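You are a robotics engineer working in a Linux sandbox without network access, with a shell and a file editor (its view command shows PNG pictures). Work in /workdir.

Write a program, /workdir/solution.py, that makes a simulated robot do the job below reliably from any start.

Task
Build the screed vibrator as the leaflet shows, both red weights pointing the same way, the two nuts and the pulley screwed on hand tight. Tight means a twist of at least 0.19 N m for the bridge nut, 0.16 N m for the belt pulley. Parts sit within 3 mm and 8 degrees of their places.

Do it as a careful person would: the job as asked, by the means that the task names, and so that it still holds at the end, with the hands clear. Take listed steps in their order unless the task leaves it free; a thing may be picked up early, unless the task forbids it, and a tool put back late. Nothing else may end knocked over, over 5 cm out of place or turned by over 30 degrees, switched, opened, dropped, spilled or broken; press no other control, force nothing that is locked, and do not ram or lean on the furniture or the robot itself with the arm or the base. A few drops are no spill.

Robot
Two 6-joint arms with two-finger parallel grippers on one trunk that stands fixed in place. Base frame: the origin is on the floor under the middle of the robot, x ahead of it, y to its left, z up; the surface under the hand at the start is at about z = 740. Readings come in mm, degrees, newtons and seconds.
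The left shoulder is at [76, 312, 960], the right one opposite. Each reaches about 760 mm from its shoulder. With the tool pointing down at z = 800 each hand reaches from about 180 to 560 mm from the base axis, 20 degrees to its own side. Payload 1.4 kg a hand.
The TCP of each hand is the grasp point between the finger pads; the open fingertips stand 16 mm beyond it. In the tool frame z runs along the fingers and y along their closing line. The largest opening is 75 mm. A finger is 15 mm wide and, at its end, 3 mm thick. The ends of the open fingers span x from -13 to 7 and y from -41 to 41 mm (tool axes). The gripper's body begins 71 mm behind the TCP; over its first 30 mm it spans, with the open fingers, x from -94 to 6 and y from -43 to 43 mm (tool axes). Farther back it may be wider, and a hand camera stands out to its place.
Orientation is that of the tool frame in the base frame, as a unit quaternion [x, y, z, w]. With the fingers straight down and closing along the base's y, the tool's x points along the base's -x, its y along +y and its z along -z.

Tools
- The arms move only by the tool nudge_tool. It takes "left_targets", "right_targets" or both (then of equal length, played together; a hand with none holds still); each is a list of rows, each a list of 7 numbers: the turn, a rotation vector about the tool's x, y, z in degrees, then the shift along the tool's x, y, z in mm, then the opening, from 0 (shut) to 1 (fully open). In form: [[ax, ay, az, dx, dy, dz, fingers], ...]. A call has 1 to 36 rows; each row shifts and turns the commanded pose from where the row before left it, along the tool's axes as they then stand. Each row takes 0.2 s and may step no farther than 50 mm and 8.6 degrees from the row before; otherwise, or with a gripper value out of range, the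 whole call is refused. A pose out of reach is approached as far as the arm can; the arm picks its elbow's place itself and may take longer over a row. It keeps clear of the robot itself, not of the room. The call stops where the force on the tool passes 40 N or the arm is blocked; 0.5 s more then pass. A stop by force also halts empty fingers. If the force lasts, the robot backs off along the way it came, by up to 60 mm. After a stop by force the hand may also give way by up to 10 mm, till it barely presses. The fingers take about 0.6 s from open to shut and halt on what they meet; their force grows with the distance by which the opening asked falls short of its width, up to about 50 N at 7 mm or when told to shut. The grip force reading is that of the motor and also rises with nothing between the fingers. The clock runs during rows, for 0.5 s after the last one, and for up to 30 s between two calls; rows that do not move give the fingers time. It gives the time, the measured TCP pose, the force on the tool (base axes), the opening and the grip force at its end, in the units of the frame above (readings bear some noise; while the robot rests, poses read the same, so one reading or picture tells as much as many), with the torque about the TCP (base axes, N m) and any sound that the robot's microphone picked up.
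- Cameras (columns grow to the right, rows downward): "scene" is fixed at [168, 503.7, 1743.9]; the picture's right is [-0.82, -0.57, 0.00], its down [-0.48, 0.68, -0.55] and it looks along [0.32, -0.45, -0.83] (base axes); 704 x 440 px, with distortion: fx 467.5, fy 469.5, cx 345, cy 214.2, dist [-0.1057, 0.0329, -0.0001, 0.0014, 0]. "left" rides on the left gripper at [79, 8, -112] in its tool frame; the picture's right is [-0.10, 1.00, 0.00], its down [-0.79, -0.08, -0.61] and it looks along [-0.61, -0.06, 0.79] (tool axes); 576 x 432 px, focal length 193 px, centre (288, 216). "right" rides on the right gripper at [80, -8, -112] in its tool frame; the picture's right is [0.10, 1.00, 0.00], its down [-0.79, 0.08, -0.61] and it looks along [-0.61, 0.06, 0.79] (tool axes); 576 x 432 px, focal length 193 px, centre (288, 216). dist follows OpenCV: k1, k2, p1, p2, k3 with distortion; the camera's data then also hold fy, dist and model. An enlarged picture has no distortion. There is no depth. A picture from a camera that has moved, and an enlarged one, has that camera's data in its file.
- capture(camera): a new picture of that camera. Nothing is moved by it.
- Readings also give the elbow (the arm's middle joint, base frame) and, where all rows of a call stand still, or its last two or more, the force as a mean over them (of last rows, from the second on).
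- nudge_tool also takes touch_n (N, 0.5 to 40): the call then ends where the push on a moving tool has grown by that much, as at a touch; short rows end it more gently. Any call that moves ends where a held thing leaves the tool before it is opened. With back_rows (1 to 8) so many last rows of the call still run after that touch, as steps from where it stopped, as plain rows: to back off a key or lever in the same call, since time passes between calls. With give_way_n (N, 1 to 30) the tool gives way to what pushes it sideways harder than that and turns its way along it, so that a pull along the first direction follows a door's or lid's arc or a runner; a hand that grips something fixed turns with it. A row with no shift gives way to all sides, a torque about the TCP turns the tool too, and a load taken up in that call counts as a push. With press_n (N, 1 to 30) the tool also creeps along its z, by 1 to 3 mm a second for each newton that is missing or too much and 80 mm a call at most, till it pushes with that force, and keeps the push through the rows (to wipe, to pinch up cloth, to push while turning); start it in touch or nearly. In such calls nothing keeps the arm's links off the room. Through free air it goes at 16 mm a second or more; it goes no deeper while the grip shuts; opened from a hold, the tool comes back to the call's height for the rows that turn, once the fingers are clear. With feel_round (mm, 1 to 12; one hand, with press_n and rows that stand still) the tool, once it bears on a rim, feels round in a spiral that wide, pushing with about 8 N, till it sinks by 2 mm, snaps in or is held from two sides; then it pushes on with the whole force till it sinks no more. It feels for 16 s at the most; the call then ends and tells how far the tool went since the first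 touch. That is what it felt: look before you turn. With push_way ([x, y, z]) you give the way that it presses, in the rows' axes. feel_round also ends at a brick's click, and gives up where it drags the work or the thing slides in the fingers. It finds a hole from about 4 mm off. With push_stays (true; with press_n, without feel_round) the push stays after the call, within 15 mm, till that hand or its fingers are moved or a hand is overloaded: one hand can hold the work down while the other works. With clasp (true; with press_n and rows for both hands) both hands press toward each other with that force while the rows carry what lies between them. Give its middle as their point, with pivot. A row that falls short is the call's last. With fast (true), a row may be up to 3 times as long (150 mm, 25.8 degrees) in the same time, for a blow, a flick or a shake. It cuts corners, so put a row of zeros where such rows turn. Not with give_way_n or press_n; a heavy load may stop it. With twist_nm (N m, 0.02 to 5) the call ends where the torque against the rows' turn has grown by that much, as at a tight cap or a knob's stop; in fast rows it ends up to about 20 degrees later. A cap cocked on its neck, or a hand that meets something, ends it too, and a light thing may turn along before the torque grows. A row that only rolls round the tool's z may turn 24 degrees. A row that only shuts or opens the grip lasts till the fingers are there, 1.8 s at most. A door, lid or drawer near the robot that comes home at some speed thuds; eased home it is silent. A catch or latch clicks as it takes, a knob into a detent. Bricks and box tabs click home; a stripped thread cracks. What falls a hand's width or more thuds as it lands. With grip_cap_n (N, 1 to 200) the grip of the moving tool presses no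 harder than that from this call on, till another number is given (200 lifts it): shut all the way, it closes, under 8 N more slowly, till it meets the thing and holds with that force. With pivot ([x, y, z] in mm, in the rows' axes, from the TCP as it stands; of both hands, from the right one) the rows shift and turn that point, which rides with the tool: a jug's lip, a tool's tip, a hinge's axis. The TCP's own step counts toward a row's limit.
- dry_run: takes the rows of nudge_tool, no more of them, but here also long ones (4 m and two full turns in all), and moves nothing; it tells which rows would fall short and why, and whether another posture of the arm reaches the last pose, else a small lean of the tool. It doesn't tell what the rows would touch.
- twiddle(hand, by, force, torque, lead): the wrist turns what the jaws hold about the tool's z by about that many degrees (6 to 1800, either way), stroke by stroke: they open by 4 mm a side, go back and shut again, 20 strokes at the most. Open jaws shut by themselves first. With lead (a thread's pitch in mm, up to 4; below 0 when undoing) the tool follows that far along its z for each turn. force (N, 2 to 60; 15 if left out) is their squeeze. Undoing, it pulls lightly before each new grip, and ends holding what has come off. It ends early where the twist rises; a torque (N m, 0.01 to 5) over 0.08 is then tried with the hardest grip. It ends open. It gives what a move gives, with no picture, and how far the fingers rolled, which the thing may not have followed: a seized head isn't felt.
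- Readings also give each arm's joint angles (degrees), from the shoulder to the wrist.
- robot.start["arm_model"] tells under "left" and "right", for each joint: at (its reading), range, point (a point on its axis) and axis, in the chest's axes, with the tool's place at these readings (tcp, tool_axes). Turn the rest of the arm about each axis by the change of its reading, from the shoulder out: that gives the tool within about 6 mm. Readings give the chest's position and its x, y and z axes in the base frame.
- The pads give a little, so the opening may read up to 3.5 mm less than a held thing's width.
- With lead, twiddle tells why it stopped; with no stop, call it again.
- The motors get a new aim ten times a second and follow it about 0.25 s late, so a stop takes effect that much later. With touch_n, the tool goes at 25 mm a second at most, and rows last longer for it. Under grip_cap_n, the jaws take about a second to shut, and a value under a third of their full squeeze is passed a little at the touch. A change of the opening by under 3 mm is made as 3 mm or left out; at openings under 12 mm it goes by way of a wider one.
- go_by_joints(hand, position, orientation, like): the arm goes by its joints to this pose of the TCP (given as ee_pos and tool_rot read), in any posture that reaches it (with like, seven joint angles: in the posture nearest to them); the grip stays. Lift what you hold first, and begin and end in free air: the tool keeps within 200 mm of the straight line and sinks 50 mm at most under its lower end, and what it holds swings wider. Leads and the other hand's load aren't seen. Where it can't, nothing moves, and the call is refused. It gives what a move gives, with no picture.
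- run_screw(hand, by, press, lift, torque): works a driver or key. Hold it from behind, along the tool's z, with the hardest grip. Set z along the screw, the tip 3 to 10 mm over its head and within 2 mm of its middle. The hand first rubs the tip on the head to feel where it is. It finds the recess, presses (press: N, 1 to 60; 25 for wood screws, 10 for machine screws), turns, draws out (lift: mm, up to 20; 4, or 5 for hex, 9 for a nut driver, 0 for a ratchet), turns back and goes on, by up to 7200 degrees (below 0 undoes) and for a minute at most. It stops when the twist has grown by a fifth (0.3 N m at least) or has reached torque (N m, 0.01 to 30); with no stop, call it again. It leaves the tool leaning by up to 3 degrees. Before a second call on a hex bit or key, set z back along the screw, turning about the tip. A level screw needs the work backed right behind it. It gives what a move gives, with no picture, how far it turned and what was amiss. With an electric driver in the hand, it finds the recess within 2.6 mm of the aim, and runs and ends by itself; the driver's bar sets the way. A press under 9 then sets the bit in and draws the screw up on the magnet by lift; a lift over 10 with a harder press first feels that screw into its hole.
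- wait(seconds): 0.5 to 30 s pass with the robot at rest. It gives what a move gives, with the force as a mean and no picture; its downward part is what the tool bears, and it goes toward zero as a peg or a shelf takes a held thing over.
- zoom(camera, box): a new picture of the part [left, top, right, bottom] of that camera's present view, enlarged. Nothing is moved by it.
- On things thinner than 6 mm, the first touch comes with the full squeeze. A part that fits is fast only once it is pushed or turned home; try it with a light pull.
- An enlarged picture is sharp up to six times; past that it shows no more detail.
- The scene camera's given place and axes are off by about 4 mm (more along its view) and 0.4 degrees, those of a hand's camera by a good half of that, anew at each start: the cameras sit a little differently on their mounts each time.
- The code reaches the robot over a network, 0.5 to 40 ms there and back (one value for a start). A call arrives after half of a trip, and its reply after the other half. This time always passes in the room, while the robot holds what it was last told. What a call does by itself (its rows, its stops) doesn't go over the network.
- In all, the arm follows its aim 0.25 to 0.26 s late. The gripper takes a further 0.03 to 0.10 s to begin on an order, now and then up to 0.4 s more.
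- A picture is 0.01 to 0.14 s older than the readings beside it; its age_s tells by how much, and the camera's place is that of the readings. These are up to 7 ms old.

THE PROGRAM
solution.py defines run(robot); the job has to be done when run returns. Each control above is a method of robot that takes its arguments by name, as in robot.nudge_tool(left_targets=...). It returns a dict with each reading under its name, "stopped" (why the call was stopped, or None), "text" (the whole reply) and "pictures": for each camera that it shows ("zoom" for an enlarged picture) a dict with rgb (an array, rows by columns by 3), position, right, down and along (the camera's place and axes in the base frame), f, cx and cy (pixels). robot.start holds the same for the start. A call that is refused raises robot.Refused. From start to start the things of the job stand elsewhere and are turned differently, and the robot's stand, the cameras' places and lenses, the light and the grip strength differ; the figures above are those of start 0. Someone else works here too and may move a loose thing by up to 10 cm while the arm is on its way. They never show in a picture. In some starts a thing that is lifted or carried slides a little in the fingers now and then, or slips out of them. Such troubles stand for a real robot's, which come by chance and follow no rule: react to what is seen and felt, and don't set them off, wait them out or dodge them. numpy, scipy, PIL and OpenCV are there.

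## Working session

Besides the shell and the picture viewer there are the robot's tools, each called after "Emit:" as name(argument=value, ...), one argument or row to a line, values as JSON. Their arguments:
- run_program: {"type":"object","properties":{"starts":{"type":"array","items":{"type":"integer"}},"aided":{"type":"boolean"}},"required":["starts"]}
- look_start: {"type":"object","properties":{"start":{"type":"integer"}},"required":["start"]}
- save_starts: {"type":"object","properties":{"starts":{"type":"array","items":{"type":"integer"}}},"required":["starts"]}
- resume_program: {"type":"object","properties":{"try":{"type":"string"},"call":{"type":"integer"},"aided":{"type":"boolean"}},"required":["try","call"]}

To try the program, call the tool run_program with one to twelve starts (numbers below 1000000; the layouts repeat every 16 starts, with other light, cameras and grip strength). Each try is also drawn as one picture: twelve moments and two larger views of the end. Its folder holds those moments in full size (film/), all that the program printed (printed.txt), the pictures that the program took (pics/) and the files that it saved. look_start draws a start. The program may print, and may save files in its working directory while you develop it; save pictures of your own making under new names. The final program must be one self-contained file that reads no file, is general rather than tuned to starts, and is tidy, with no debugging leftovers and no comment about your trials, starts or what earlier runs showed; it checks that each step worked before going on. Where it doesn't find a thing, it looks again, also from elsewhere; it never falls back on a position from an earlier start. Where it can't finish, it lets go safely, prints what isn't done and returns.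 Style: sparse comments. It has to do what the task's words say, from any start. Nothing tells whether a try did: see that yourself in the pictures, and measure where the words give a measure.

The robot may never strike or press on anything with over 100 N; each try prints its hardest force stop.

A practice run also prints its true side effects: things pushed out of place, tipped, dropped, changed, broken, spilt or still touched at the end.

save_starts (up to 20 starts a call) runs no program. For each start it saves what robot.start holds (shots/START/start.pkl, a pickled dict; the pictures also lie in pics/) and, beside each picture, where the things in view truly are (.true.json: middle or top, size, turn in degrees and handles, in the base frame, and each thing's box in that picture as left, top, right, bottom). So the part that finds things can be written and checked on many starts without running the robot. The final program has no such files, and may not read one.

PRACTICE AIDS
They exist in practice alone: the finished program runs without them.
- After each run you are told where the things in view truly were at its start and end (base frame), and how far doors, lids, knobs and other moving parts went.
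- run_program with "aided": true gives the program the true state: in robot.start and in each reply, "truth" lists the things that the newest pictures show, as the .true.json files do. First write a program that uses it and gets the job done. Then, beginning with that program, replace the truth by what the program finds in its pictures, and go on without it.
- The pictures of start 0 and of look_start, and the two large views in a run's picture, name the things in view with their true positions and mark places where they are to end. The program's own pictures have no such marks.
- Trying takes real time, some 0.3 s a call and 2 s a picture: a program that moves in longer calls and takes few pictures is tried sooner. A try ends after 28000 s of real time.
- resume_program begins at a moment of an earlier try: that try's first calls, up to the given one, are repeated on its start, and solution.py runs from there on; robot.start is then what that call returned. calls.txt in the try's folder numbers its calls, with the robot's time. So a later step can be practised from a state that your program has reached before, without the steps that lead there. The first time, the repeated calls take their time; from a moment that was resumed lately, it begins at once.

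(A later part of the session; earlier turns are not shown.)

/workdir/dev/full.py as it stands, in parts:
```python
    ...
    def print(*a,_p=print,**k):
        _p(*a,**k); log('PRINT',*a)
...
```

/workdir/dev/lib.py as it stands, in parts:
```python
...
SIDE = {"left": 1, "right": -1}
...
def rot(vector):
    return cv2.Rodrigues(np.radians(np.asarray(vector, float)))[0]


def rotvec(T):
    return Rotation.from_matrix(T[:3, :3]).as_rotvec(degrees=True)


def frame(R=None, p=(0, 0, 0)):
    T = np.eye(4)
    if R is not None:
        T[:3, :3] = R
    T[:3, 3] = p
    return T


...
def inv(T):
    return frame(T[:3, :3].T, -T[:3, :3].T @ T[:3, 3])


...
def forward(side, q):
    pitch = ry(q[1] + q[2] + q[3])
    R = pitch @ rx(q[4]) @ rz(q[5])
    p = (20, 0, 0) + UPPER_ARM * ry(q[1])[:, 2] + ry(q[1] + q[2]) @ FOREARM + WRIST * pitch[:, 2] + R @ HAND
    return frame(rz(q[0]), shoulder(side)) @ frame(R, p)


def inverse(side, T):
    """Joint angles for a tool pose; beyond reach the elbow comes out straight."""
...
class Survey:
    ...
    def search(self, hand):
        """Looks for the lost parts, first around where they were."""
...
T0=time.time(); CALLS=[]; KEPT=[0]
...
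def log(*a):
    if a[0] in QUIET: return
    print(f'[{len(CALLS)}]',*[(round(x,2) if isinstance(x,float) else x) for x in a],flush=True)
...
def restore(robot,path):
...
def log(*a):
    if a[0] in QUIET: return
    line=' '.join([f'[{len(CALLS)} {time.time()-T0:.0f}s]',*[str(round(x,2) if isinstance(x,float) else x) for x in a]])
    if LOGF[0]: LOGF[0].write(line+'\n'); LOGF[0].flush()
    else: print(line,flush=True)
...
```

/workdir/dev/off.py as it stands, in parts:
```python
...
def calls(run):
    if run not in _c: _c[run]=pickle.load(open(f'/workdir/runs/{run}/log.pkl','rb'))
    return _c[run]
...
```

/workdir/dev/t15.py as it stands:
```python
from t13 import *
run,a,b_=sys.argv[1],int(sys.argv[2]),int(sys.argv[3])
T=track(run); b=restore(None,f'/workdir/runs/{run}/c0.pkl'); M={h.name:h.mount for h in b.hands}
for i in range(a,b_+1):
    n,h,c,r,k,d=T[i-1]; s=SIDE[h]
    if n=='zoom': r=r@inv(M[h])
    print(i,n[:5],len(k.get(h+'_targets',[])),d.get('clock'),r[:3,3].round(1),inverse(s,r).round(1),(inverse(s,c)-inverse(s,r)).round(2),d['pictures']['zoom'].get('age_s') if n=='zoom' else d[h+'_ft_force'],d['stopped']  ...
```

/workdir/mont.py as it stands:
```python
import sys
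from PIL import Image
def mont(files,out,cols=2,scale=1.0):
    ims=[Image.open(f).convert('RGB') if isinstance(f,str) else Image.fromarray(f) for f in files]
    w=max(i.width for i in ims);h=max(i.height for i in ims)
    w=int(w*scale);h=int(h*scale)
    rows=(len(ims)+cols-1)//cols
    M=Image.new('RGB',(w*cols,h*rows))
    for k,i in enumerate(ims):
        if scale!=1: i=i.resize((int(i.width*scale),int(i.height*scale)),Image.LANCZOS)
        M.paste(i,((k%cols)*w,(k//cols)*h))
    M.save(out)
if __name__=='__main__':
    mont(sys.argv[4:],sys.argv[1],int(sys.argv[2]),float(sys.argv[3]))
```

```bash
cd /workdir; for s in 16 18 22 23 24 29 31; do echo "== $s"; awk '/DONE 5/{f=1} f{print} /DONE 7/{exit}' runs/047_start$s/log.txt | grep "right shaft\|\] shaft\|gauge\|DONE\|PRINT b" | sed 's/^\[\([0-9]*\) [0-9]*s\]/\1/; s/shaft \([0-9.]* [0-9.]*\) .*top/shaft \1 top/; s/ yaw.*//' | cut -c1-100; done
```

```text
== 16
491 DONE 5 upper weight
580 shaft 0.67 0.48 top [-5.82  3.1 ]
610 shaft 0.52 0.3 top [-6.43  1.97]
611 gauge upper bearing 0.73 1.0 [ 0.39 -0.13 16.76] [ 3.45 -5.19  0.18]
643 shaft 0.54 0.18 top [-6.4   2.24]
644 gauge upper bearing 0.72 0.97 [-0.59  0.   14.05] [-0.23  5.35 -0.27]
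671 shaft 0.57 0.15 top [-6.45  2.35]
672 gauge upper bearing 0.72 0.96 [-0.91  0.22 13.13] [ 0.    4.57 -0.  ]
700 shaft 0.64 0.15 top [-6.28  2.18]
701 gauge upper bearing 0.83 0.82 [-0.52  0.25  0.48] [ 0.09 -0.2  -0.  ]
701 DONE 6 upper bearing
705 shaft 0.65 0.78 top [-6.22  2.73]
721 right shaft [7.24 0.86 0.  ] 3.2 [-8.4  1.2  9.5]
727 shaft 0.69 0.74 top [-1.53  0.63]
758 PRINT bridge: the bridge cannot be fitted as it sits in the fingers
783 shaft 0.71 0.78 top [-1.62  0.62]
800 right shaft [1.83 0.31 0.  ] 2.69 [-8.6  1.3  8.6]
807 shaft 0.67 0.76 top [-0.78  0.29]
862 shaft 0.82 0.21 top [-1.05 -0.52]
863 gauge bridge 0.98 0.84 [0.09 0.14 0.44] [-0.06  0.07 -0.17]
863 DONE 7 bridge
== 18
585 DONE 5 upper weight
623 shaft 0.71 0.4 top [-5.23  3.44]
652 shaft 0.47 0.29 top [-4.9   3.08]
653 gauge upper bearing 0.81 1.0 [-0.4   0.04 17.5 ] [ 3.88 -4.55 -0.24]
673 shaft 0.58 0.2 top [-5.08  3.25]
674 gauge upper bearing 0.84 0.82 [-0.08  0.12  0.07] [ 0.29 -0.15  0.  ]
674 DONE 6 upper bearing
678 shaft 0.75 0.82 top [-4.8   3.56]
696 right shaft [6.42 0.02 0.  ] 2.08 [-8.7 -0.4 10.5]
703 shaft 0.78 0.79 top [-4.74  3.28]
725 right shaft [6.19 0.23 0.  ] 1.75 [-7.  -0.5 10.3]
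731 shaft 0.75 0.79 top [-4.82  3.33]
759 PRINT bridge: the bridge is not in the fingers
770 shaft 0.76 0.84 top [-4.8   3.44]
787 right shaft [6.33 0.15 0.  ] 4.27 [-14.1   0.6   9.2]
793 shaft 0.82 0.79 top [-2.75  2.03]
810 right shaft [3.67 0.04 0.  ] 3.97 [-9.3 -0.6  8.7]
816 shaft 0.79 0.77 top [-0.37  0.34]
906 shaft 0.72 0.22 top [-0.14  0.79]
907 gauge bridge 0.9 0.88 [0.07 0.43 0.59] [-0.1   0.02 -0.05]
907 DONE 7 bridge
== 22
662 DONE 5 upper weight
700 shaft 0.7 0.47 top [ 6.07 -2.6 ]
735 shaft 0.72 0.48 top [ 4.82 -2.51]
769 shaft 0.73 0.47 top [ 4.17 -2.86]
789 shaft 0.55 0.31 top [ 4.32 -1.41]
790 gauge upper bearing 0.81 0.99 [-0.76 -0.21 18.13] [ 1.86 -5.69  0.1 ]
815 shaft 0.69 0.18 top [ 4.45 -2.92]
816 gauge upper bearing 0.72 0.97 [ 0.15 -0.44 14.25] [-5.45  1.68 -0.09]
842 shaft 0.7 0.21 top [ 4.74 -2.46]
843 gauge upper bearing 0.79 0.82 [ 0.56  0.27 -0.51] [ 0.51 -0.46  0.  ]
843 DONE 6 upper bearing
847 shaft 0.69 0.83 top [ 4.94 -1.94]
865 right shaft [5.69 0.36 0.  ] 2.49 [-8.7 -1.7  9. ]
872 shaft 0.72 0.8 top [ 1.76 -1.28]
892 right shaft [ 2.29 -0.44  0.  ] 2.51 [-16.   -3.2   7.4]
898 shaft 0.76 0.79 top [ 1.62 -1.1 ]
1011 shaft 0.75 0.23 top [0.42 0.3 ]
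1012 gauge bridge 0.97 0.83 [0.05 0.59 0.62] [ 0.07 -0.02 -0.21]
1012 DONE 7 bridge
== 23
533 DONE 5 upper weight
581 shaft 0.69 0.43 top [-5.69  2.41]
605 shaft 0.42 0.27 top [-4.85  2.  ]
606 gauge upper bearing 0.76 1.0 [ 0.15  0.14 17.19] [ 4.36 -4.11  0.23]
634 shaft 0.57 0.24 top [-4.69  2.14]
635 gauge upper bearing 0.84 0.82 [-0.41  0.11  0.56] [ 0.58  0.03 -0.  ]
635 DONE 6 upper bearing
641 shaft 0.77 0.77 top [-4.7   2.26]
658 right shaft [5.58 0.36 0.  ] 17.44 [-10.6   4.5   3.6]
665 shaft 0.72 0.69 top [-3.74  2.31]
678 right shaft [ 4.72 -0.19  0.  ] 16.0 [-4.7  1.9  4. ]
685 shaft 0.78 0.59 top [-1.03  0.49]
743 shaft 0.79 0.2 top [-0.68 -0.45]
744 gauge bridge 0.98 0.84 [ 0.44 -0.29  0.49] [-0.29 -0.11 -1.31]
744 DONE 7 bridge
== 24
682 DONE 5 upper weight
720 shaft 0.72 0.46 top [-5.71 -3.71]
745 shaft 0.48 0.3 top [-5.22 -3.72]
746 gauge upper bearing 0.74 0.99 [-0.57  0.02 17.45] [ 0.84 -6.37  0.04]
779 shaft 0.61 0.22 top [-5.93 -2.91]
780 gauge upper bearing 0.75 0.95 [-0.26 -0.19 14.02] [-3.15  4.5   0.17]
806 shaft 0.48 0.24 top [-5.98 -3.  ]
807 gauge upper bearing 0.82 0.82 [-0.04 -0.52  0.24] [ 0.31 -0.44  0.  ]
807 DONE 6 upper bearing
811 shaft 0.75 0.75 top [-5.93 -3.72]
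828 right shaft [7.51 0.1  0.  ] 9.53 [-8.8 -3.5  8.8]
834 shaft 0.62 0.76 top [-7.27 -5.33]
851 right shaft [9.64 0.81 0.  ] 6.49 [-4.1 -0.2 12.9]
857 shaft 0.74 0.75 top [-2.35 -1.56]
940 shaft 0.88 0.09 top [-0.44 -1.13]
941 gauge bridge 0.98 0.88 [-0.06 -0.18  0.51] [0.06 0.03 0.03]
941 DONE 7 bridge
== 29
628 DONE 5 upper weight
676 shaft 0.76 0.47 top [-5.68 -3.99]
707 shaft 0.78 0.42 top [-5.35 -3.92]
745 shaft 0.71 0.29 top [-4.9  -3.94]
746 gauge upper bearing 0.8 0.98 [-0.26  0.51 17.21] [-1.24 -4.83 -0.07]
769 shaft 0.65 0.24 top [-5.39 -4.03]
770 gauge upper bearing 0.75 0.95 [-0.37  0.38 14.96] [ 3.24  5.26 -0.17]
798 shaft 0.63 0.17 top [-5.98 -3.45]
799 gauge upper bearing 0.8 0.82 [ 0.08 -0.23  0.02] [ 0.18 -0.29  0.  ]
799 DONE 6 upper bearing
803 shaft 0.69 0.8 top [-5.84 -3.85]
828 right shaft [7.49 0.54 0.  ] 13.58 [ 0.1 -0.4  2.1]
834 shaft 0.63 0.79 top [-1.21 -1.31]
863 right shaft [1.82 0.59 0.  ] -9.17 [-2.9  0.1  8.3]
869 shaft 0.63 0.76 top [-0.75 -0.92]
936 shaft 0.71 0.24 top [ 0.05 -0.73]
937 gauge bridge 0.97 0.82 [0.04 0.49 0.7 ] [ 0.33  0.08 -0.11]
937 DONE 7 bridge
== 31
501 DONE 5 upper weight
527 shaft 0.73 0.17 top [-5.64 -2.93]
561 shaft 0.46 0.25 top [-4.34 -3.38]
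562 gauge upper bearing 0.72 1.0 [-1.51  0.54 17.88] [ 0.01 -1.72  0.  ]
582 shaft 0.59 0.19 top [-5.57 -3.18]
583 gauge upper bearing 0.86 0.82 [-0.35  0.57  0.64] [ 0.75 -0.21 -0.  ]
583 DONE 6 upper bearing
587 shaft 0.73 0.83 top [-5.77 -3.04]
605 right shaft [4.55 5.32 0.  ] 2.29 [-4.4 -6.  11.7]
611 shaft 0.72 0.79 top [-5.67 -3.01]
629 right shaft [4.47 5.24 0.  ] 2.65 [-7.6 -7.2 11.3]
635 shaft 0.72 0.8 top [-5.67 -2.94]
721 shaft 0.77 0.16 top [-0.73  0.08]
722 gauge bridge 0.99 0.82 [ 0.05 -0.08  0.78] [-0.11 -0.13  0.12]
722 DONE 7 bridge
```

```bash
cd /workdir; f(){ sed 's/^\[\([0-9]*\) [0-9]*s\]/\1/' | cut -c1-125; }; awk '/DONE 3/{f=1} f{print} /DONE 4/{exit}' runs/047_start25/log.txt | grep "sink\|PRINT\|plan\|\] shaft\|gauge" | sed 's/shaft \([0-9.]* [0-9.]*\) .*top/shaft \1 top/' | f | head -50; echo; for s in 16 18 22 23 24 27 29 21 31; do grep "sink spacer" runs/047_start$s/log.txt | f; done
```

```text
330 plan spacer [357.41 283.56] left fit 14.96 gap 7.0 tilt 36.0 to [ 522.08 -110.91] 0.0
356 shaft 0.77 0.75 top [-5.94  1.66] yaw 24.07
385 sink spacer 0 32.89 [ 4.95 -1.95 34.02] [-0.73 -1.55  0.58]
388 sink spacer 3 34.02 [ 5.31 -1.36 33.58] [-0.9  -1.4   3.25]
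392 sink spacer -6 33.58 [ 4.71 -2.28 33.9 ] [-1.11 -1.29 -2.44]
395 sink spacer 6 33.9 [ 5.21 -1.14 33.87] [-1.02 -0.98  3.11]
401 shaft 0.86 0.76 top [-0.35  0.19] yaw 24.07
423 sink spacer 0 32.56 [ 1.99 -2.47 33.57] [-0.3  -0.83  0.26]
426 sink spacer 3 33.57 [ 2.75 -1.64 33.41] [-0.48 -0.52  2.88]
429 sink spacer -6 33.41 [ 1.99 -2.69 33.61] [-0.43 -0.73 -2.71]
432 sink spacer 6 33.61 [ 2.82 -2.02 33.35] [-0.46 -0.42  2.5 ]
438 shaft 0.87 0.76 top [-0.38  0.19] yaw 24.06
454 sink spacer 0 32.42 [ 2.53 -1.7  33.41] [-0.72 -0.65 -0.07]
458 sink spacer 3 33.41 [ 2.94 -1.3  33.55] [-1.   -0.44  2.56]
462 sink spacer -6 33.55 [ 1.96 -2.13 33.47] [-0.73 -0.41 -3.13]
465 sink spacer 6 33.47 [ 2.85 -1.45 33.36] [-1.   -0.46  2.18]
467 PRINT spacer: the spacer does not go on
481 plan spacer [424.79 402.14] left move 50.97 gap 7.0 tilt 22.0 to [315.   0.] 0.0
524 plan spacer [315.24  -0.49] right fit 20.06 gap 7.0 tilt 15.0 to [ 524.14 -110.79] 0.0
554 shaft 0.7 0.77 top [-0.45 -0.1 ] yaw 24.06
574 sink spacer 0 32.07 [-0.05  3.21 32.68] [1.38 0.34 0.23]
577 sink spacer 3 32.68 [-0.71  2.88 32.66] [1.16 0.57 2.75]
580 sink spacer -6 32.66 [ 0.78  3.18 32.66] [ 1.28  0.4  -3.09]
583 sink spacer 6 32.66 [-0.31  2.83 32.64] [1.43 0.45 2.61]
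589 shaft 0.71 0.77 top [-0.5  -0.08] yaw 24.05
608 sink spacer 0 31.42 [ 0.18  1.87 32.63] [ 0.87  0.24 -0.17]
611 sink spacer 3 32.63 [-0.21  1.73 32.45] [0.85 0.31 2.73]
615 sink spacer -6 32.45 [ 0.67  2.13 32.7 ] [ 0.9   0.18 -2.87]
618 sink spacer 6 32.7 [-0.44  1.85 32.48] [0.79 0.32 2.79]
624 shaft 0.7 0.77 top [-0.55 -0.14] yaw 24.05
641 sink spacer 0 31.89 [-0.49  2.41 32.57] [1.08 0.29 0.26]
644 sink spacer 3 32.57 [-1.17  2.06 32.46] [0.97 0.35 3.04]
647 sink spacer -6 32.46 [ 0.08  2.66 32.47] [ 1.19  0.29 -2.66]
650 sink spacer 6 32.47 [-1.14  2.08 32.59] [1.03 0.36 2.96]
652 PRINT spacer: the spacer does not go on
667 plan spacer [315.86 -24.2 ] right fit 19.87 gap 7.0 tilt 22.0 to [ 524.13 -110.93] 0.0
690 shaft 0.69 0.77 top [-0.52 -0.07] yaw 24.04
709 sink spacer 0 -1.93 [ 0.51  1.21 -0.19] [ 0.09  0.25 -0.01]
715 shaft 0.81 0.66 top [-0.59 -0.02] yaw 24.04
716 gauge spacer 0.71 0.76 [ 0.13 -0.47  0.55] [ 0.76  0.17 -0.  ]
716 PRINT c4 716

362 sink spacer 0 31.61 [ 0.21 -1.78 32.46] [-0.55  0.03 -0.3 ]
365 sink spacer 3 32.46 [-2.28  2.18 19.95] [0.57 1.26 2.54]
372 sink spacer -6 -0.94 [ 0.23 -0.39 -0.27] [-0.08  0.61  2.49]
393 sink spacer 0 32.61 [ 6.97  0.51 33.22] [ 0.04 -1.51 -0.03]
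396 sink spacer 3 33.22 [ 7.43  1.42 33.5 ] [ 0.21 -1.65  2.55]
399 sink spacer -6 33.5 [ 6.72 -0.06 33.43] [-0.14 -1.77 -3.72]
402 sink spacer 6 33.43 [ 6.89  1.07 33.55] [ 0.04 -1.93  1.8 ]
429 sink spacer 0 32.09 [ 4.12  0.01 32.75] [ 0.02 -1.02 -0.06]
432 sink spacer 3 32.75 [ 4.04  0.43 33.07] [-0.02 -1.07  2.53]
435 sink spacer -6 33.07 [ 3.46 -0.66 32.89] [-0.01 -1.39 -3.67]
438 sink spacer 6 32.89 [ 3.95  0.65 32.8 ] [ 0.14 -1.56  1.93]
467 sink spacer 0 -1.96 [ 0.42  0.17 -0.3 ] [ 0.12 -0.47 -0.1 ]
548 sink spacer 0 32.64 [ 4.04  4.29 33.4 ] [ 1.52 -0.28 -0.06]
551 sink spacer 3 33.4 [ 3.12  4.22 33.54] [ 1.53 -0.17  2.68]
554 sink spacer -6 33.54 [ 3.89  2.96 33.41] [ 1.24 -0.33 -3.07]
557 sink spacer 6 33.41 [ 2.51  3.18 33.72] [1.37 0.1  2.69]
589 sink spacer 0 -1.08 [ 0.48  0.3  -0.04] [ 0.44 -0.05  0.11]
382 sink spacer 0 33.08 [ 0.15 -5.53 33.96] [-1.66 -0.22  0.09]
385 sink spacer 3 33.96 [ 0.91 -5.51 34.01] [-1.72  0.04  3.  ]
388 sink spacer -6 34.01 [-0.63 -4.98 34.03] [-1.75  0.02 -3.1 ]
391 sink spacer 6 34.03 [ 0.64 -3.9  33.89] [-1.63 -0.06  2.46]
418 sink spacer 0 -0.91 [ 0.39 -1.59  0.31] [-0.26 -0.42  0.2 ]
521 sink spacer 0 31.08 [ 3.7  -1.89 32.74] [-0.41 -1.55 -0.04]
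524 sink spacer 3 32.74 [ 3.9  -1.34 32.66] [-0.62 -1.41  2.37]
527 sink spacer -6 32.66 [ 3.48 -2.29 32.55] [-0.35 -1.55 -3.21]
530 sink spacer 6 32.55 [ 4.05 -1.58 32.33] [-0.6  -1.39  2.25]
552 sink spacer 0 -0.66 [ 0.47 -0.52  0.25] [-0.47 -0.82 -0.05]
358 sink spacer 0 -1.44 [ 1.6  -0.18 -0.09] [ 0.01 -0.9  -0.34]
417 sink spacer 0 31.36 [ 0.96 -3.25 32.75] [-0.9  -1.45 -0.21]
420 sink spacer 3 32.75 [ 1.48 -2.48 32.86] [-1.15 -1.24  2.08]
423 sink spacer -6 32.86 [ 0.05 -3.29 32.55] [-0.74 -1.55 -3.57]
427 sink spacer 6 32.55 [ 0.48 -2.08 32.78] [-1.   -1.22  1.94]
457 sink spacer 0 30.88 [-1.63  2.05 29.97] [ 0.39 -0.22 -0.11]
460 sink spacer 3 29.97 [-2.94  2.49 20.1 ] [0.   0.61 2.62]
468 sink spacer -6 -0.76 [-0.58 -0.31  0.04] [-0.86 -0.51  2.66]
331 sink spacer 0 -1.22 [ 0.69  0.2  -0.6 ] [ 0.38 -0.18  0.15]
376 sink spacer 0 -1.24 [ 0.81  0.63 -0.55] [ 0.2   0.18 -0.28]
```

```bash
cd /workdir; f(){ sed 's/^\[\([0-9]*\) [0-9]*s\]/\1/' | cut -c1-125; }; g(){ echo "== $1 $2"; grep -v swinging runs/047_start$1/log.txt | grep -B$3 "PRINT.*$2" | f | head -$4; }; g 16 "cannot be fitted" 4 5;  g 24 "come to rest" 16 17 | grep -v orient; g 24 "not where" 3 9; g 25 askew 3 4; g 25 "not where" 3 4; g 25 "no room" 4 10; g 29 "not where" 3 9; g 29 "not seen" 8 9; g 22 "get around" 3 4; g 18 "not where" 3 4
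```

```text
== 16 cannot be fitted
749 grip error [0.3  0.29 0.56] [-0.08 -0.22  0.05]
753 held bridge 0.99 0.89 [ 0.59 -0.11  0.72] [ 1.07  0.27 -0.02] 53.5
757 orient 0.76 0.25 [3.71 5.79 2.56] [0.27 0.05 0.14]
758 held bridge 0.94 0.89 [ 0.   -0.03 -0.03] [-0.09  0.01 -0.  ] 53.5
758 PRINT bridge: the bridge cannot be fitted as it sits in the fingers
== 24 come to rest
245 aim [-1.1  -0.39 -2.77] [-0.29  0.29  0.08]
248 aim [-0.51  1.05  0.54] [ 0.23 -0.11  0.06]
251 aim [0.19 0.19 2.13] [ 0.22 -0.1   0.06]
255 aim [ 2.12 -1.31  4.31] [-0.02 -0.42  0.08]
258 aim [-2.63  1.36 -8.25] [0.45 0.17 0.13]
261 aim [ 1.02 -0.78  6.1 ] [ 0.13 -0.3   0.07]
264 aim [ 2.52 -1.97  3.74] [-0.01 -0.44  0.02]
268 aim [-2.96  2.2  -7.64] [0.42 0.05 0.03]
268 PRINT shaft: the hand does not come to rest at its aim
== 24 not where
430 sight spacer 13 0.92 1.0 [ 1.34 -0.41 -0.28]
431 sight block 13 0.9 0.81 [1.83 0.5  0.02]
442 sight spacer 6 0.04 1.0 [ 0.79 -5.35  0.54]
442 PRINT spacer: the spacer is not where it was
--
448 orient 0.83 0.51 [ 0.29  2.06 -0.18] [-0.15 -0.18  0.05]
449 sight spacer 13 0.05 1.0 [12.81  0.76  4.9 ]
450 sight spacer 40 0.21 1.0 [ 19.22 -22.88   7.06]
450 PRINT spacer: the spacer is not where it was
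== 25 askew
187 sight shaft 6 0.89 0.5 [ 0.16 -0.24  0.08]
200 grip error [1.42 0.51 2.29] [ 0.   -0.37 -0.24]
204 held shaft 0.39 0.83 [-2.22  0.07 -0.38] [0.04 1.95 0.04] 18.5
204 PRINT shaft: the shaft sits askew in the fingers
== 25 not where
773 plan bearing [634.61 319.68] left fit 27.59 gap 7.0 tilt 36.0 to [ 519.74 -110.6 ] 0.0
777 sight bearing 13 0.02 1.0 [1.21 6.81 4.8 ]
778 sight bearing 40 0.25 1.0 [  2.09 -41.42  10.34]
778 PRINT upper bearing: the bearing is not where it was
== 25 no room
964 sight bridge 6 0.96 1.0 [0.08 2.01 0.07]
978 plan bridge [ 644.64 -315.38] right move 42.66 gap 7.0 tilt 48.0 to [ 440. -350.] 0.0
981 sight bridge 13 0.32 1.0 [12.27 -7.81  0.9 ]
982 sight bridge 40 1.0 0.85 [ 10.44 -31.27   0.3 ]
982 PRINT bridge: there is no room to take the bridge
--
1005 sight bridge 6 0.95 0.99 [-0.28 -0.27  0.18]
1011 plan bridge [ 641.79 -314.41] right move 41.6 gap 7.0 tilt 42.0 to [ 440. -350.] 0.0
1014 sight bridge 13 0.29 1.0 [11.09 -7.35  1.57]
1015 sight bridge 40 1.0 0.88 [ 10.17 -24.05   0.5 ]
== 29 not where
274 orient 0.89 0.49 [-1.27 -1.2   1.28] [ 0.08 -0.06  0.61]
275 sight weight 13 1.0 1.0 [ 3.59 -0.67  1.03]
282 sight weight 6 0.03 1.0 [-3.9   4.39 -0.03]
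282 PRINT lower weight: the weight is not where it was
--
290 orient 0.84 0.46 [-1.82  0.65 -1.15] [-0.02  0.19  0.34]
291 sight weight 13 0.05 1.0 [-11.36   5.05   0.01]
292 sight weight 40 0.1 0.85 [-23.02  28.22 -11.63]
292 PRINT lower weight: the weight is not where it was
== 29 not seen
605 orient 0.77 0.64 [-0.41  0.37 -0.59] [0.09 0.09 0.06]
605 sink upper weight 13 -0.65 [-0.33  0.42  0.04] [ 0.22 -0.82 -3.76]
610 orient 0.8 0.72 [ 1.33 -0.57  1.31] [-0.09 -0.37 -0.24]
611 shaft 0.74 0.46 [-0.   -0.    0.02] [ 1.97 -3.18 -0.  ] top [-5.27 -3.26] yaw -30.03
612 gauge upper weight 0.46 0.86 [0.3  0.42 0.01] [ 0.49 -0.76  0.37]
615 orient 0.8 0.72 [ 0.36 -0.72  0.08] [-0.02 -0.08 -0.03]
616 gauge upper weight 0.46 0.85 [0.33 0.43 0.1 ] [ 0.48 -0.7   0.44]
619 orient 0.79 0.73 [-0.17  0.33 -0.09] [0.03 0.   0.03]
619 PRINT upper weight: the upper weight is not seen at its place
== 22 get around
1015 sight nut 13 0.98 1.0 [2.3  1.68 5.03]
1031 sight nut 6 0.91 1.0 [-0.24  0.24 -0.06]
1050 grip error [-2.18 -1.69 -5.44] [-0.43  0.33 -0.07]
1050 PRINT first nut: the fingers did not get around the nut
== 18 not where
238 plan weight [ 446.35 -261.74] right move 56.83 gap 7.0 tilt 22.0 to [265. -17.] 0.0
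243 sight weight 13 0.06 1.0 [ -4.55 -13.66   5.54]
244 sight weight 40 0.23 1.0 [-27.27 -53.25   0.26]
244 PRINT lower weight: the weight is not where it was
```

```bash
cd /workdir/dev; cat t13.py | head -40; cat off.py | head -30; python3 t15.py 047_start24 243 268 | cut -c1-170
```

```text
from off import *
import re

def track(run):
    C=calls(run); s0=pickle.load(open(f'/workdir/shots/{int(run.split("start")[1])}/start.pkl','rb'))
    P=lambda d,h: frame(Rotation.from_quat(d[h+'_tool_rot']).as_matrix(),d[h+'_ee_pos'])
    cmd={h:P(s0,h) for h in SIDE}; out=[]
    for n,k,d in C:
        h=k.get('camera') or ('left' if 'left_targets' in k else 'right')
        for r in k.get(h+'_targets',[]): cmd[h]=cmd[h]@frame(rot(r[:3]),r[3:6])
        if d.get('stopped'): cmd[h]=P(d,h)
        out.append((n,h,cmd[h],View(dict(d['pictures']['zoom'],rgb=np.zeros((4,4,3),np.uint8))).told if n=='zoom' else P(d,h),k,d))
    return out
if __name__=='__main__':
    run='046_start3'; T=track(run)
    aims=[int(l[1:].split()[0]) for l in open(f'/workdir/runs/{run}/log.txt') if '] aim' in l]
    for i in aims:
        if 1010<i<1041 or 100<i<170:
            n,h,c,r,k,d=T[i-2]; s=SIDE[h]; print(i,len(k[h+'_targets']),inverse(s,c).round(1),(inverse(s,c)-inverse(s,r)).round(2),(c-r)[:3,3].round(1))
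    print(T[116][5].keys(), T[116][5]['text'][:300])
import sys;sys.path.insert(0,'/workdir/dev')
from lib import *
from PIL import Image
_c={}
def calls(run):
    if run not in _c: _c[run]=pickle.load(open(f'/workdir/runs/{run}/log.pkl','rb'))
    return _c[run]
def pic(run,i):
    """picture of the i-th (0-based) logged call"""
    p=list(calls(run)[i][2]['pictures'].values())[0]
    for f in sorted(glob.glob(f'/workdir/runs/{run}/pics/*.json')):
        if 'true' in f: continue
        d=json.load(open(f))
        if np.allclose(d['position'],p['position']) and abs(d['f']-p['f'])<.01 and abs(d['cx']-p['cx'])<.01 and abs(d.get('age_s',0)-p.get('age_s',0))<1e-4:
            d['rgb']=np.array(Image.open(f[:-5]+'.png').convert('RGB')); return d
def view_at(b,run,i):
    n,k,d=calls(run)[i]; h=[h for h in b.hands if h.name==k['camera']][0]; h.note(d); return h,h.view_of(pic(run,i))Traceback (most recent call last):
  File "/workdir/dev/t15.py", line 3, in <module>
    T=track(run); b=restore(None,f'/workdir/runs/{run}/c0.pkl'); M={h.name:h.mount for h in b.hands}
  File "/workdir/dev/t13.py", line 5, in track
    C=calls(run); s0=pickle.load(open(f'/workdir/shots/{int(run.split("start")[1])}/start.pkl','rb'))
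                                 ~~~~^^^^^^^^^^^^^^^^^^^^^^^^^^^^^^^^^^^^^^^^^^^^^^^^^^^^^^^^^^^^^^^
FileNotFoundError: [Errno 2] No such file or directory: '/workdir/shots/24/start.pkl'
```

```bash
cd /workdir/dev; cat > trk.py <<'E'
from off import *
import re
def track(run):
    """per call after c0: (index, name, hand, command joints, reading joints, args, reply)"""
    C=calls(run); b=restore(None,f'/workdir/runs/{run}/c0.pkl'); n0=int(re.search(r'c0 (\d+)',open(f'/workdir/runs/{run}/log.txt').read()).group(1))
    P=lambda d,h: frame(Rotation.from_quat(d[h+'_tool_rot']).as_matrix(),d[h+'_ee_pos'])
    cmd={h.name:h.command for h in b.hands}; out=[]; h='left'
    for i,(n,k,d) in enumerate(C):
        if i<n0 or n=='zoom': continue
        if n=='nudge_tool': h='left' if 'left_targets' in k else 'right'
        for r in k.get(h+'_targets',[]): cmd[h]=cmd[h]@frame(rot(r[:3]),r[3:6])
        if d.get('stopped'): cmd[h]=P(d,h)
        out.append((i+1,n,h,inverse(SIDE[h],cmd[h]),inverse(SIDE[h],P(d,h)),k,d))
    return out
if __name__=='__main__':
    prev=None
    for i,n,h,c,r,k,d in track(sys.argv[1]):
        if int(sys.argv[2])<=i<=int(sys.argv[3]):
            if n!='wait' or abs(r-prev).max()>.05: print(i,n[:4],len(k.get(h+'_targets',[])),'dq',(r-prev).round(2),'lead',(c-r).round(2),d[h+'_ft_force'])
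        prev=r
E
python3 trk.py 047_start24 243 268; python3 trk.py 047_start25 372 386;  python3 trk.py 047_start23 362 383
```

```text
243 wait 0 dq [ 0.06  0.08  0.04 -0.01  0.05  0.04] lead [-0.03 -0.74 -0.09 -1.22  0.29 -0.21] [1.2, -0.3, -1.5]
246 nudg 5 dq [ 0.1   0.09  0.55 -0.68  0.58 -0.15] lead [-0.05 -0.92  0.15 -1.16  0.08 -0.2 ] [-0.6, 0.8, -0.7]
247 wait 0 dq [ 0.01  0.13 -0.25  0.22  0.04  0.01] lead [-0.07 -1.05  0.4  -1.38  0.04 -0.21] [1.1, 0.1, -1.8]
249 nudg 6 dq [ 0.05 -0.36  1.01 -0.65  0.02  0.05] lead [-0.18 -1.03 -0.09 -0.87 -0.26 -0.28] [2.2, -0.7, -1.8]
252 nudg 6 dq [-0.05 -0.3   0.88 -0.35  0.07  0.04] lead [-0.11 -0.72 -1.26 -0.24 -0.32 -0.3 ] [12.9, -7.0, -1.5]
253 wait 0 dq [ 0.07  0.19 -0.28  0.22 -0.07 -0.03] lead [-0.18 -0.92 -0.98 -0.45 -0.25 -0.28] [1.3, -2.2, -2.1]
256 nudg 6 dq [ 0.09  0.59 -3.74  2.41  0.04  0.01] lead [-0.26 -0.51 -0.14 -0.96 -0.29 -0.28] [-4.0, 2.2, -2.2]
257 wait 0 dq [-0.03 -0.01 -0.04  0.06  0.01  0.08] lead [-0.23 -0.49 -0.1  -1.02 -0.29 -0.36] [-0.4, -0.3, -0.8]
259 nudg 5 dq [-0.08 -0.37  3.83 -2.87  0.02 -0.12] lead [-0.19 -1.35  0.29 -1.15 -0.33 -0.27] [2.0, -0.9, -1.8]
262 nudg 6 dq [-0.02 -0.42  0.13  0.45 -0.09 -0.04] lead [-0.2  -0.65 -1.23 -0.49 -0.25 -0.26] [5.3, -2.6, -0.6]
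263 wait 0 dq [ 0.   -0.05  0.14 -0.09  0.    0.  ] lead [-0.2  -0.6  -1.37 -0.39 -0.25 -0.26] [2.3, -1.9, -2.1]
265 nudg 6 dq [-0.06  1.46 -5.44  3.23 -0.01 -0.1 ] lead [-0.16 -0.74  0.71 -1.59 -0.25 -0.18] [10.9, -5.3, 0.2]
266 wait 0 dq [ 0.02  0.05  0.17 -0.09  0.05  0.09] lead [-0.17 -0.79  0.54 -1.5  -0.3  -0.26] [-0.2, 0.3, -0.9]
372 nudg 6 dq [ 0.09 -0.11  0.56 -0.59  0.02  0.13] lead [-0.   -0.1   0.05 -0.44  0.01 -0.03] [2.7, -2.3, 0.6]
373 wait 0 dq [ 0.01  0.16 -0.32  0.29  0.04 -0.05] lead [-0.01 -0.26  0.36 -0.74 -0.03  0.03] [1.8, -1.0, -0.2]
376 nudg 3 dq [-0.04  0.2   1.3  -1.75 -0.13 -0.05] lead [ 0.08 -0.09  0.65 -0.94  0.13  0.12] [-3.8, 4.1, 0.4]
377 nudg 3 dq [ 0.05  0.37  1.38 -1.75  0.03  0.04] lead [ 0.08  0.    0.67 -1.06  0.13  0.12] [-0.1, 0.2, 0.2]
378 nudg 3 dq [ 0.11  0.64  1.13 -1.79  0.03 -0.02] lead [ 0.02 -0.07  0.75 -1.06  0.13  0.17] [5.7, -4.7, 0.6]
379 nudg 3 dq [-0.08  0.46  1.28 -1.84 -0.09 -0.05] lead [ 0.15  0.11  0.53 -0.93  0.25  0.26] [2.5, -3.4, 0.4]
380 nudg 3 dq [ 0.38  0.03  0.82 -1.75  0.1   0.25] lead [-0.18  0.82  0.63 -0.83  0.19  0.06] [9.1, -9.2, 2.9]
381 nudg 3 dq [-0.15  0.09  0.2  -0.44 -0.31 -0.15] lead [ 0.02  1.49  1.29 -2.    0.53  0.24] [0.7, -1.2, 6.8]
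382 nudg 6 dq [ 0.02 -0.1   0.03  0.17  0.05 -0.01] lead [-0.01  1.39  0.77  2.05  0.18 -0.03] [6.1, -5.3, 4.0]
383 wait 0 dq [-0.01  0.    0.11 -0.11 -0.   -0.01] lead [-0.    1.39  0.67  2.16  0.19 -0.02] [-0.6, 0.9, 4.0]
386 nudg 3 dq [-0.33  0.16 -0.25  0.3  -1.72 -2.44] lead [-0.11  1.78  0.33  3.04 -0.19 -0.25] [1.9, 0.0, 4.2]
363 nudg 16 dq [-21.38  -6.58 -15.29   6.83 -37.53 -72.98] lead [ 0.04  0.34 -0.01 -0.65 -0.28 -0.11] [0.5, -0.2, -0.2]
368 nudg 5 dq [-0.12  1.72  2.57 -4.73 -0.87  0.1 ] lead [ 0.09  0.2  -0.05 -0.46  0.06  0.02] [-1.5, 2.6, -1.4]
369 wait 0 dq [ 0.06  0.02 -0.01  0.02  0.04  0.03] lead [ 0.03  0.18 -0.04 -0.48  0.02 -0.01] [-0.4, 0.6, 0.7]
371 nudg 6 dq [ 0.1   0.02 -0.09  0.21  0.58  0.27] lead [-0.16 -0.01  0.01 -0.42 -0.32 -0.26] [0.5, 0.7, 0.3]
375 nudg 3 dq [-0.    0.35  1.5  -2.19 -0.17 -0.01] lead [-0.09  0.4  -0.41 -0.08 -0.11 -0.19] [-0.2, 0.4, 0.4]
376 nudg 3 dq [ 0.14  0.81  1.01 -1.76 -0.05  0.02] lead [-0.17  0.4  -0.4  -0.16 -0.03 -0.15] [-3.3, 1.4, 1.1]
377 nudg 3 dq [-0.09  0.96  0.69 -1.71  0.07  0.03] lead [-0.01  0.31 -0.17 -0.25 -0.07 -0.12] [0.3, 0.3, 0.0]
378 nudg 3 dq [ 0.11  0.73  0.63 -1.58 -0.09 -0.07] lead [-0.06  0.52  0.02 -0.44  0.05  0.01] [5.0, -3.8, 1.3]
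379 nudg 3 dq [-0.03  0.2   0.2  -1.28 -0.15  0.05] lead [ 0.03  1.29  0.55 -0.89  0.24  0.01] [-0.4, 0.2, 3.6]
380 nudg 6 dq [-0.03 -0.22  0.47 -0.42  0.03 -0.01] lead [ 0.04  1.31  0.26  2.14  0.4  -0.01] [-0.4, -0.1, 2.8]
383 nudg 3 dq [-0.26  0.28 -0.58  0.88 -1.22 -2.9 ] lead [-0.13  1.48  0.46  2.29 -0.05 -0.07] [-1.6, 2.1, 2.6]
```

```bash
cd /workdir/dev; cat > t18.py <<'E'
from trk import *
run,a,b=sys.argv[1],int(sys.argv[2]),int(sys.argv[3]); T0=None
for i,n,h,c,r,k,d in track(run):
    if a<=i<=b:
        T,Tc=forward(SIDE[h],r),forward(SIDE[h],c)
        if T0 is None: T0,Tc0=T,Tc
        print(i,n[:4],(T-T0)[:3,3].round(1),rotvec(T@inv(T0)).round(1),'cmd',(Tc-Tc0)[:3,3].round(1),rotvec(Tc@inv(Tc0)).round(1))
E
python3 t18.py 047_start23 372 383; sed -n '/^\[37[0-9] /p;/^\[38[0-3] /p' ../runs/047_start23/log.txt | cut -c1-130; python3 t18.py 047_start25 417 424;  sed -n '/^\[41[0-9] /p;/^\[42[0-3] /p' ../runs/047_start25/log.txt | cut -c1-130
```

```text
372 wait [0. 0. 0.] [0. 0. 0.] cmd [0. 0. 0.] [0. 0. 0.]
375 nudg [ 0.7  0.1 -8.3] [-0.1 -0.4  0.1] cmd [  0.9   0.  -10. ] [-0. -0. -0.]
376 nudg [  1.8   1.1 -18.3] [ 0.  -0.3  0.2] cmd [  1.8   0.1 -20. ] [ 0.  0. -0.]
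377 nudg [  2.5  -0.6 -27.9] [-0.1 -0.4  0.1] cmd [  2.6   0.2 -30. ] [-0. -0. -0.]
378 nudg [  4.3  -0.3 -35.3] [-0.2 -0.6  0.3] cmd [  3.5   0.2 -40. ] [-0. -0. -0.]
379 nudg [  7.3  -2.  -36.1] [-0.5 -1.4  0.3] cmd [  4.3   0.3 -49.9] [ 0.  0. -0.]
380 nudg [  6.7  -2.1 -36.2] [-0.6 -1.5  0.3] cmd [ -5.2   5.5 -53.1] [ 1.2  2.3 -0.1]
381 wait [  6.7  -2.1 -36.2] [-0.6 -1.5  0.3] cmd [ -5.2   5.5 -53.1] [ 1.2  2.3 -0.1]
383 nudg [  6.1  -2.8 -36.2] [-1.1 -1.5  3. ] cmd [ -7.7   5.9 -55.5] [1.4 2.5 2.8]
[370 439s] orient 0.83 0.71 [-0.62 -0.35  0.17] [0.03 0.04 0.  ]
[370 439s] aim [-1.34 -1.06  1.19] [-0.13  0.16 -0.24]
[373 442s] orient 0.83 0.72 [0.11 0.13 0.15] [-0.05  0.01 -0.01]
[373 442s] aim [-0.44 -0.41  1.55] [ 0.01 -0.19  0.18]
[374 442s] held spacer 0.87 0.88 [-0.01  0.09  0.05] [ 0.01 -0.06  0.  ] 30.4
[382 451s] orient 0.82 0.72 [-0.68  0.7  -0.92] [0.07 0.2  0.08]
[382 451s] sink spacer 0 33.08 [ 0.15 -5.53 33.96] [-1.66 -0.22  0.09]
417 nudg [0. 0. 0.] [0. 0. 0.] cmd [0. 0. 0.] [0. 0. 0.]
418 nudg [-0.3 -0.3 -9.5] [-0. -0.  0.] cmd [  0.1  -0.  -10. ] [-0. -0. -0.]
419 nudg [  1.1  -1.2 -13.1] [-0.2 -0.3 -0. ] cmd [  0.2  -0.1 -20. ] [-0. -0.  0.]
420 nudg [  1.1  -0.8 -13.6] [-0.3 -0.4  0. ] cmd [  0.2  -0.1 -30. ] [-0. -0. -0.]
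421 nudg [  0.7  -0.4 -13.5] [-0.1 -0.3 -0. ] cmd [-10.2   9.5 -32.3] [ 2.5  2.9 -0.2]
422 wait [  0.7  -0.4 -13.5] [-0.1 -0.3 -0. ] cmd [-10.2   9.5 -32.3] [ 2.5  2.9 -0.2]
424 nudg [  0.6  -0.3 -13.9] [-0.2 -0.1  2.5] cmd [-12.6  11.2 -35.6] [3.3 3.4 2.7]
[410 492s] orient 0.86 0.65 [-0.38 -0.48  0.04] [ 0.   -0.02 -0.06]
[410 492s] aim [-0.92 -0.59  1.56] [-0.3  -0.11 -0.29]
[413 495s] orient 0.86 0.67 [ 0.04  0.43 -0.15] [0.03 0.05 0.05]
[413 495s] aim [-0.47 -0.03  1.21] [-0.27 -0.07 -0.24]
[414 495s] held spacer 0.89 0.9 [-0.07  0.05 -0.01] [0.03 0.08 0.  ] 30.4
[423 508s] orient 0.82 0.66 [-0.08  1.5  -0.94] [0.18 0.12 0.04]
[423 508s] sink spacer 0 32.56 [ 1.99 -2.47 33.57] [-0.3  -0.83  0.26]
```

```bash
cd /workdir; python3 mont.py v/m.png 4 0.42 runs/047_start24/k/0430_sight.jpg runs/047_start24/k/0442_sight.jpg runs/047_start24/k/0450_sight.jpg runs/047_start25/k/0204_held.jpg runs/047_start29/k/0275_sight.jpg runs/047_start29/k/0282_sight.jpg runs/047_start29/k/0292_sight.jpg runs/047_start29/k/0612_gauge.jpg runs/047_start25/k/0778_sight.jpg runs/047_start18/k/0244_sight.jpg runs/047_start25/k/0982_sight.jpg runs/047_start16/k/0757_orient.jpg; f(){ sed 's/^\[\([0-9]*\) [0-9]*s\]/\1/' | cut -c1-125; }; sed -n '/^\[42[5-9] /p;/^\[4[3-6][0-9] /p' runs/047_start24/log.txt | grep "plan\|blob" | f;  sed -n '/^\[27[0-9] /p;/^\[2[89][0-9] /p;/^\[30[0-9] /p' runs/047_start29/log.txt | grep "plan\|blob" | f; awk '/DONE 6/{f=1} f{print} /DONE 7/{exit}' runs/047_start25/log.txt | grep "plan\|sight" | f
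```

```text
425 plan spacer [527.47 131.03] left fit 15.23 gap 7.0 tilt 29.0 to [523.47 -12.57] 0.0
445 plan spacer [528.81 130.61] left fit 15.02 gap 7.0 tilt 36.0 to [523.47 -12.57] 0.0
457 blob [490.78 183.07 750.87] 17.88 spacer 0.88
457 plan spacer [491.48 182.25] left fit 19.02 gap 7.0 tilt 29.0 to [523.47 -12.57] 0.0
270 plan weight [ 379.85 -121.08] left fit 29.15 gap 7.0 tilt 29.0 to [524.6  -41.46] 0.0
285 plan weight [ 379.69 -121.2 ] right fit 27.5 gap 7.0 tilt 29.0 to [524.6  -41.46] 0.0
299 blob [301.09 -85.8  749.8 ] 41.12 weight 0.94
299 plan weight [304.75 -88.  ] right fit 12.86 gap 7.0 tilt 15.0 to [524.6  -41.46] 0.0
933 plan bridge [ 668.81 -366.06] right drag 15.2 gap 0 tilt 38.0 to [ 648.81 -331.42] 0.0
936 sight bridge 13 0.96 1.0 [-0.19 -0.8   0.17]
944 sight bridge 6 0.88 1.0 [-0.1   1.1   0.06]
950 plan bridge [ 657.41 -346.67] right drag 15.49 gap 0 tilt 30.0 to [ 647.06 -308.04] 0.0
953 sight bridge 13 0.99 1.0 [ 1.6  -8.53  0.13]
964 sight bridge 6 0.96 1.0 [0.08 2.01 0.07]
978 plan bridge [ 644.64 -315.38] right move 42.66 gap 7.0 tilt 48.0 to [ 440. -350.] 0.0
981 sight bridge 13 0.32 1.0 [12.27 -7.81  0.9 ]
982 sight bridge 40 1.0 0.85 [ 10.44 -31.27   0.3 ]
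989 plan bridge [ 655.08 -346.65] right drag 16.0 gap 0 tilt 30.0 to [ 644.72 -308.02] 0.0
992 sight bridge 13 1.0 1.0 [ 0.4   0.39 -0.09]
1005 sight bridge 6 0.95 0.99 [-0.28 -0.27  0.18]
1011 plan bridge [ 641.79 -314.41] right move 41.6 gap 7.0 tilt 42.0 to [ 440. -350.] 0.0
1014 sight bridge 13 0.29 1.0 [11.09 -7.35  1.57]
1015 sight bridge 40 1.0 0.88 [ 10.17 -24.05   0.5 ]
1022 plan bridge [ 651.95 -338.46] right drag 16.0 gap 0 tilt 30.0 to [ 641.6  -299.82] 0.0
1026 sight bridge 13 0.99 1.0 [ 0.31 -0.27  0.02]
1035 sight bridge 6 0.95 1.0 [-0.11  0.22  0.4 ]
1041 plan bridge [ 649.   -315.77] right move 32.78 gap 7.0 tilt 48.0 to [ 440. -350.] 0.0
1045 sight bridge 13 1.0 0.98 [-2.83 -5.07  0.08]
1051 sight bridge 6 0.98 1.0 [-0.41 -0.03 -0.14]
1079 plan bridge [ 452.33 -353.2 ] right fit 23.96 gap 7.0 tilt 22.0 to [ 524.3 -110.8] 0.0
1082 sight bridge 13 0.99 0.99 [ 0.4  -0.62 -0.8 ]
1093 sight bridge 6 0.89 0.99 [0.07 1.02 0.22]
```

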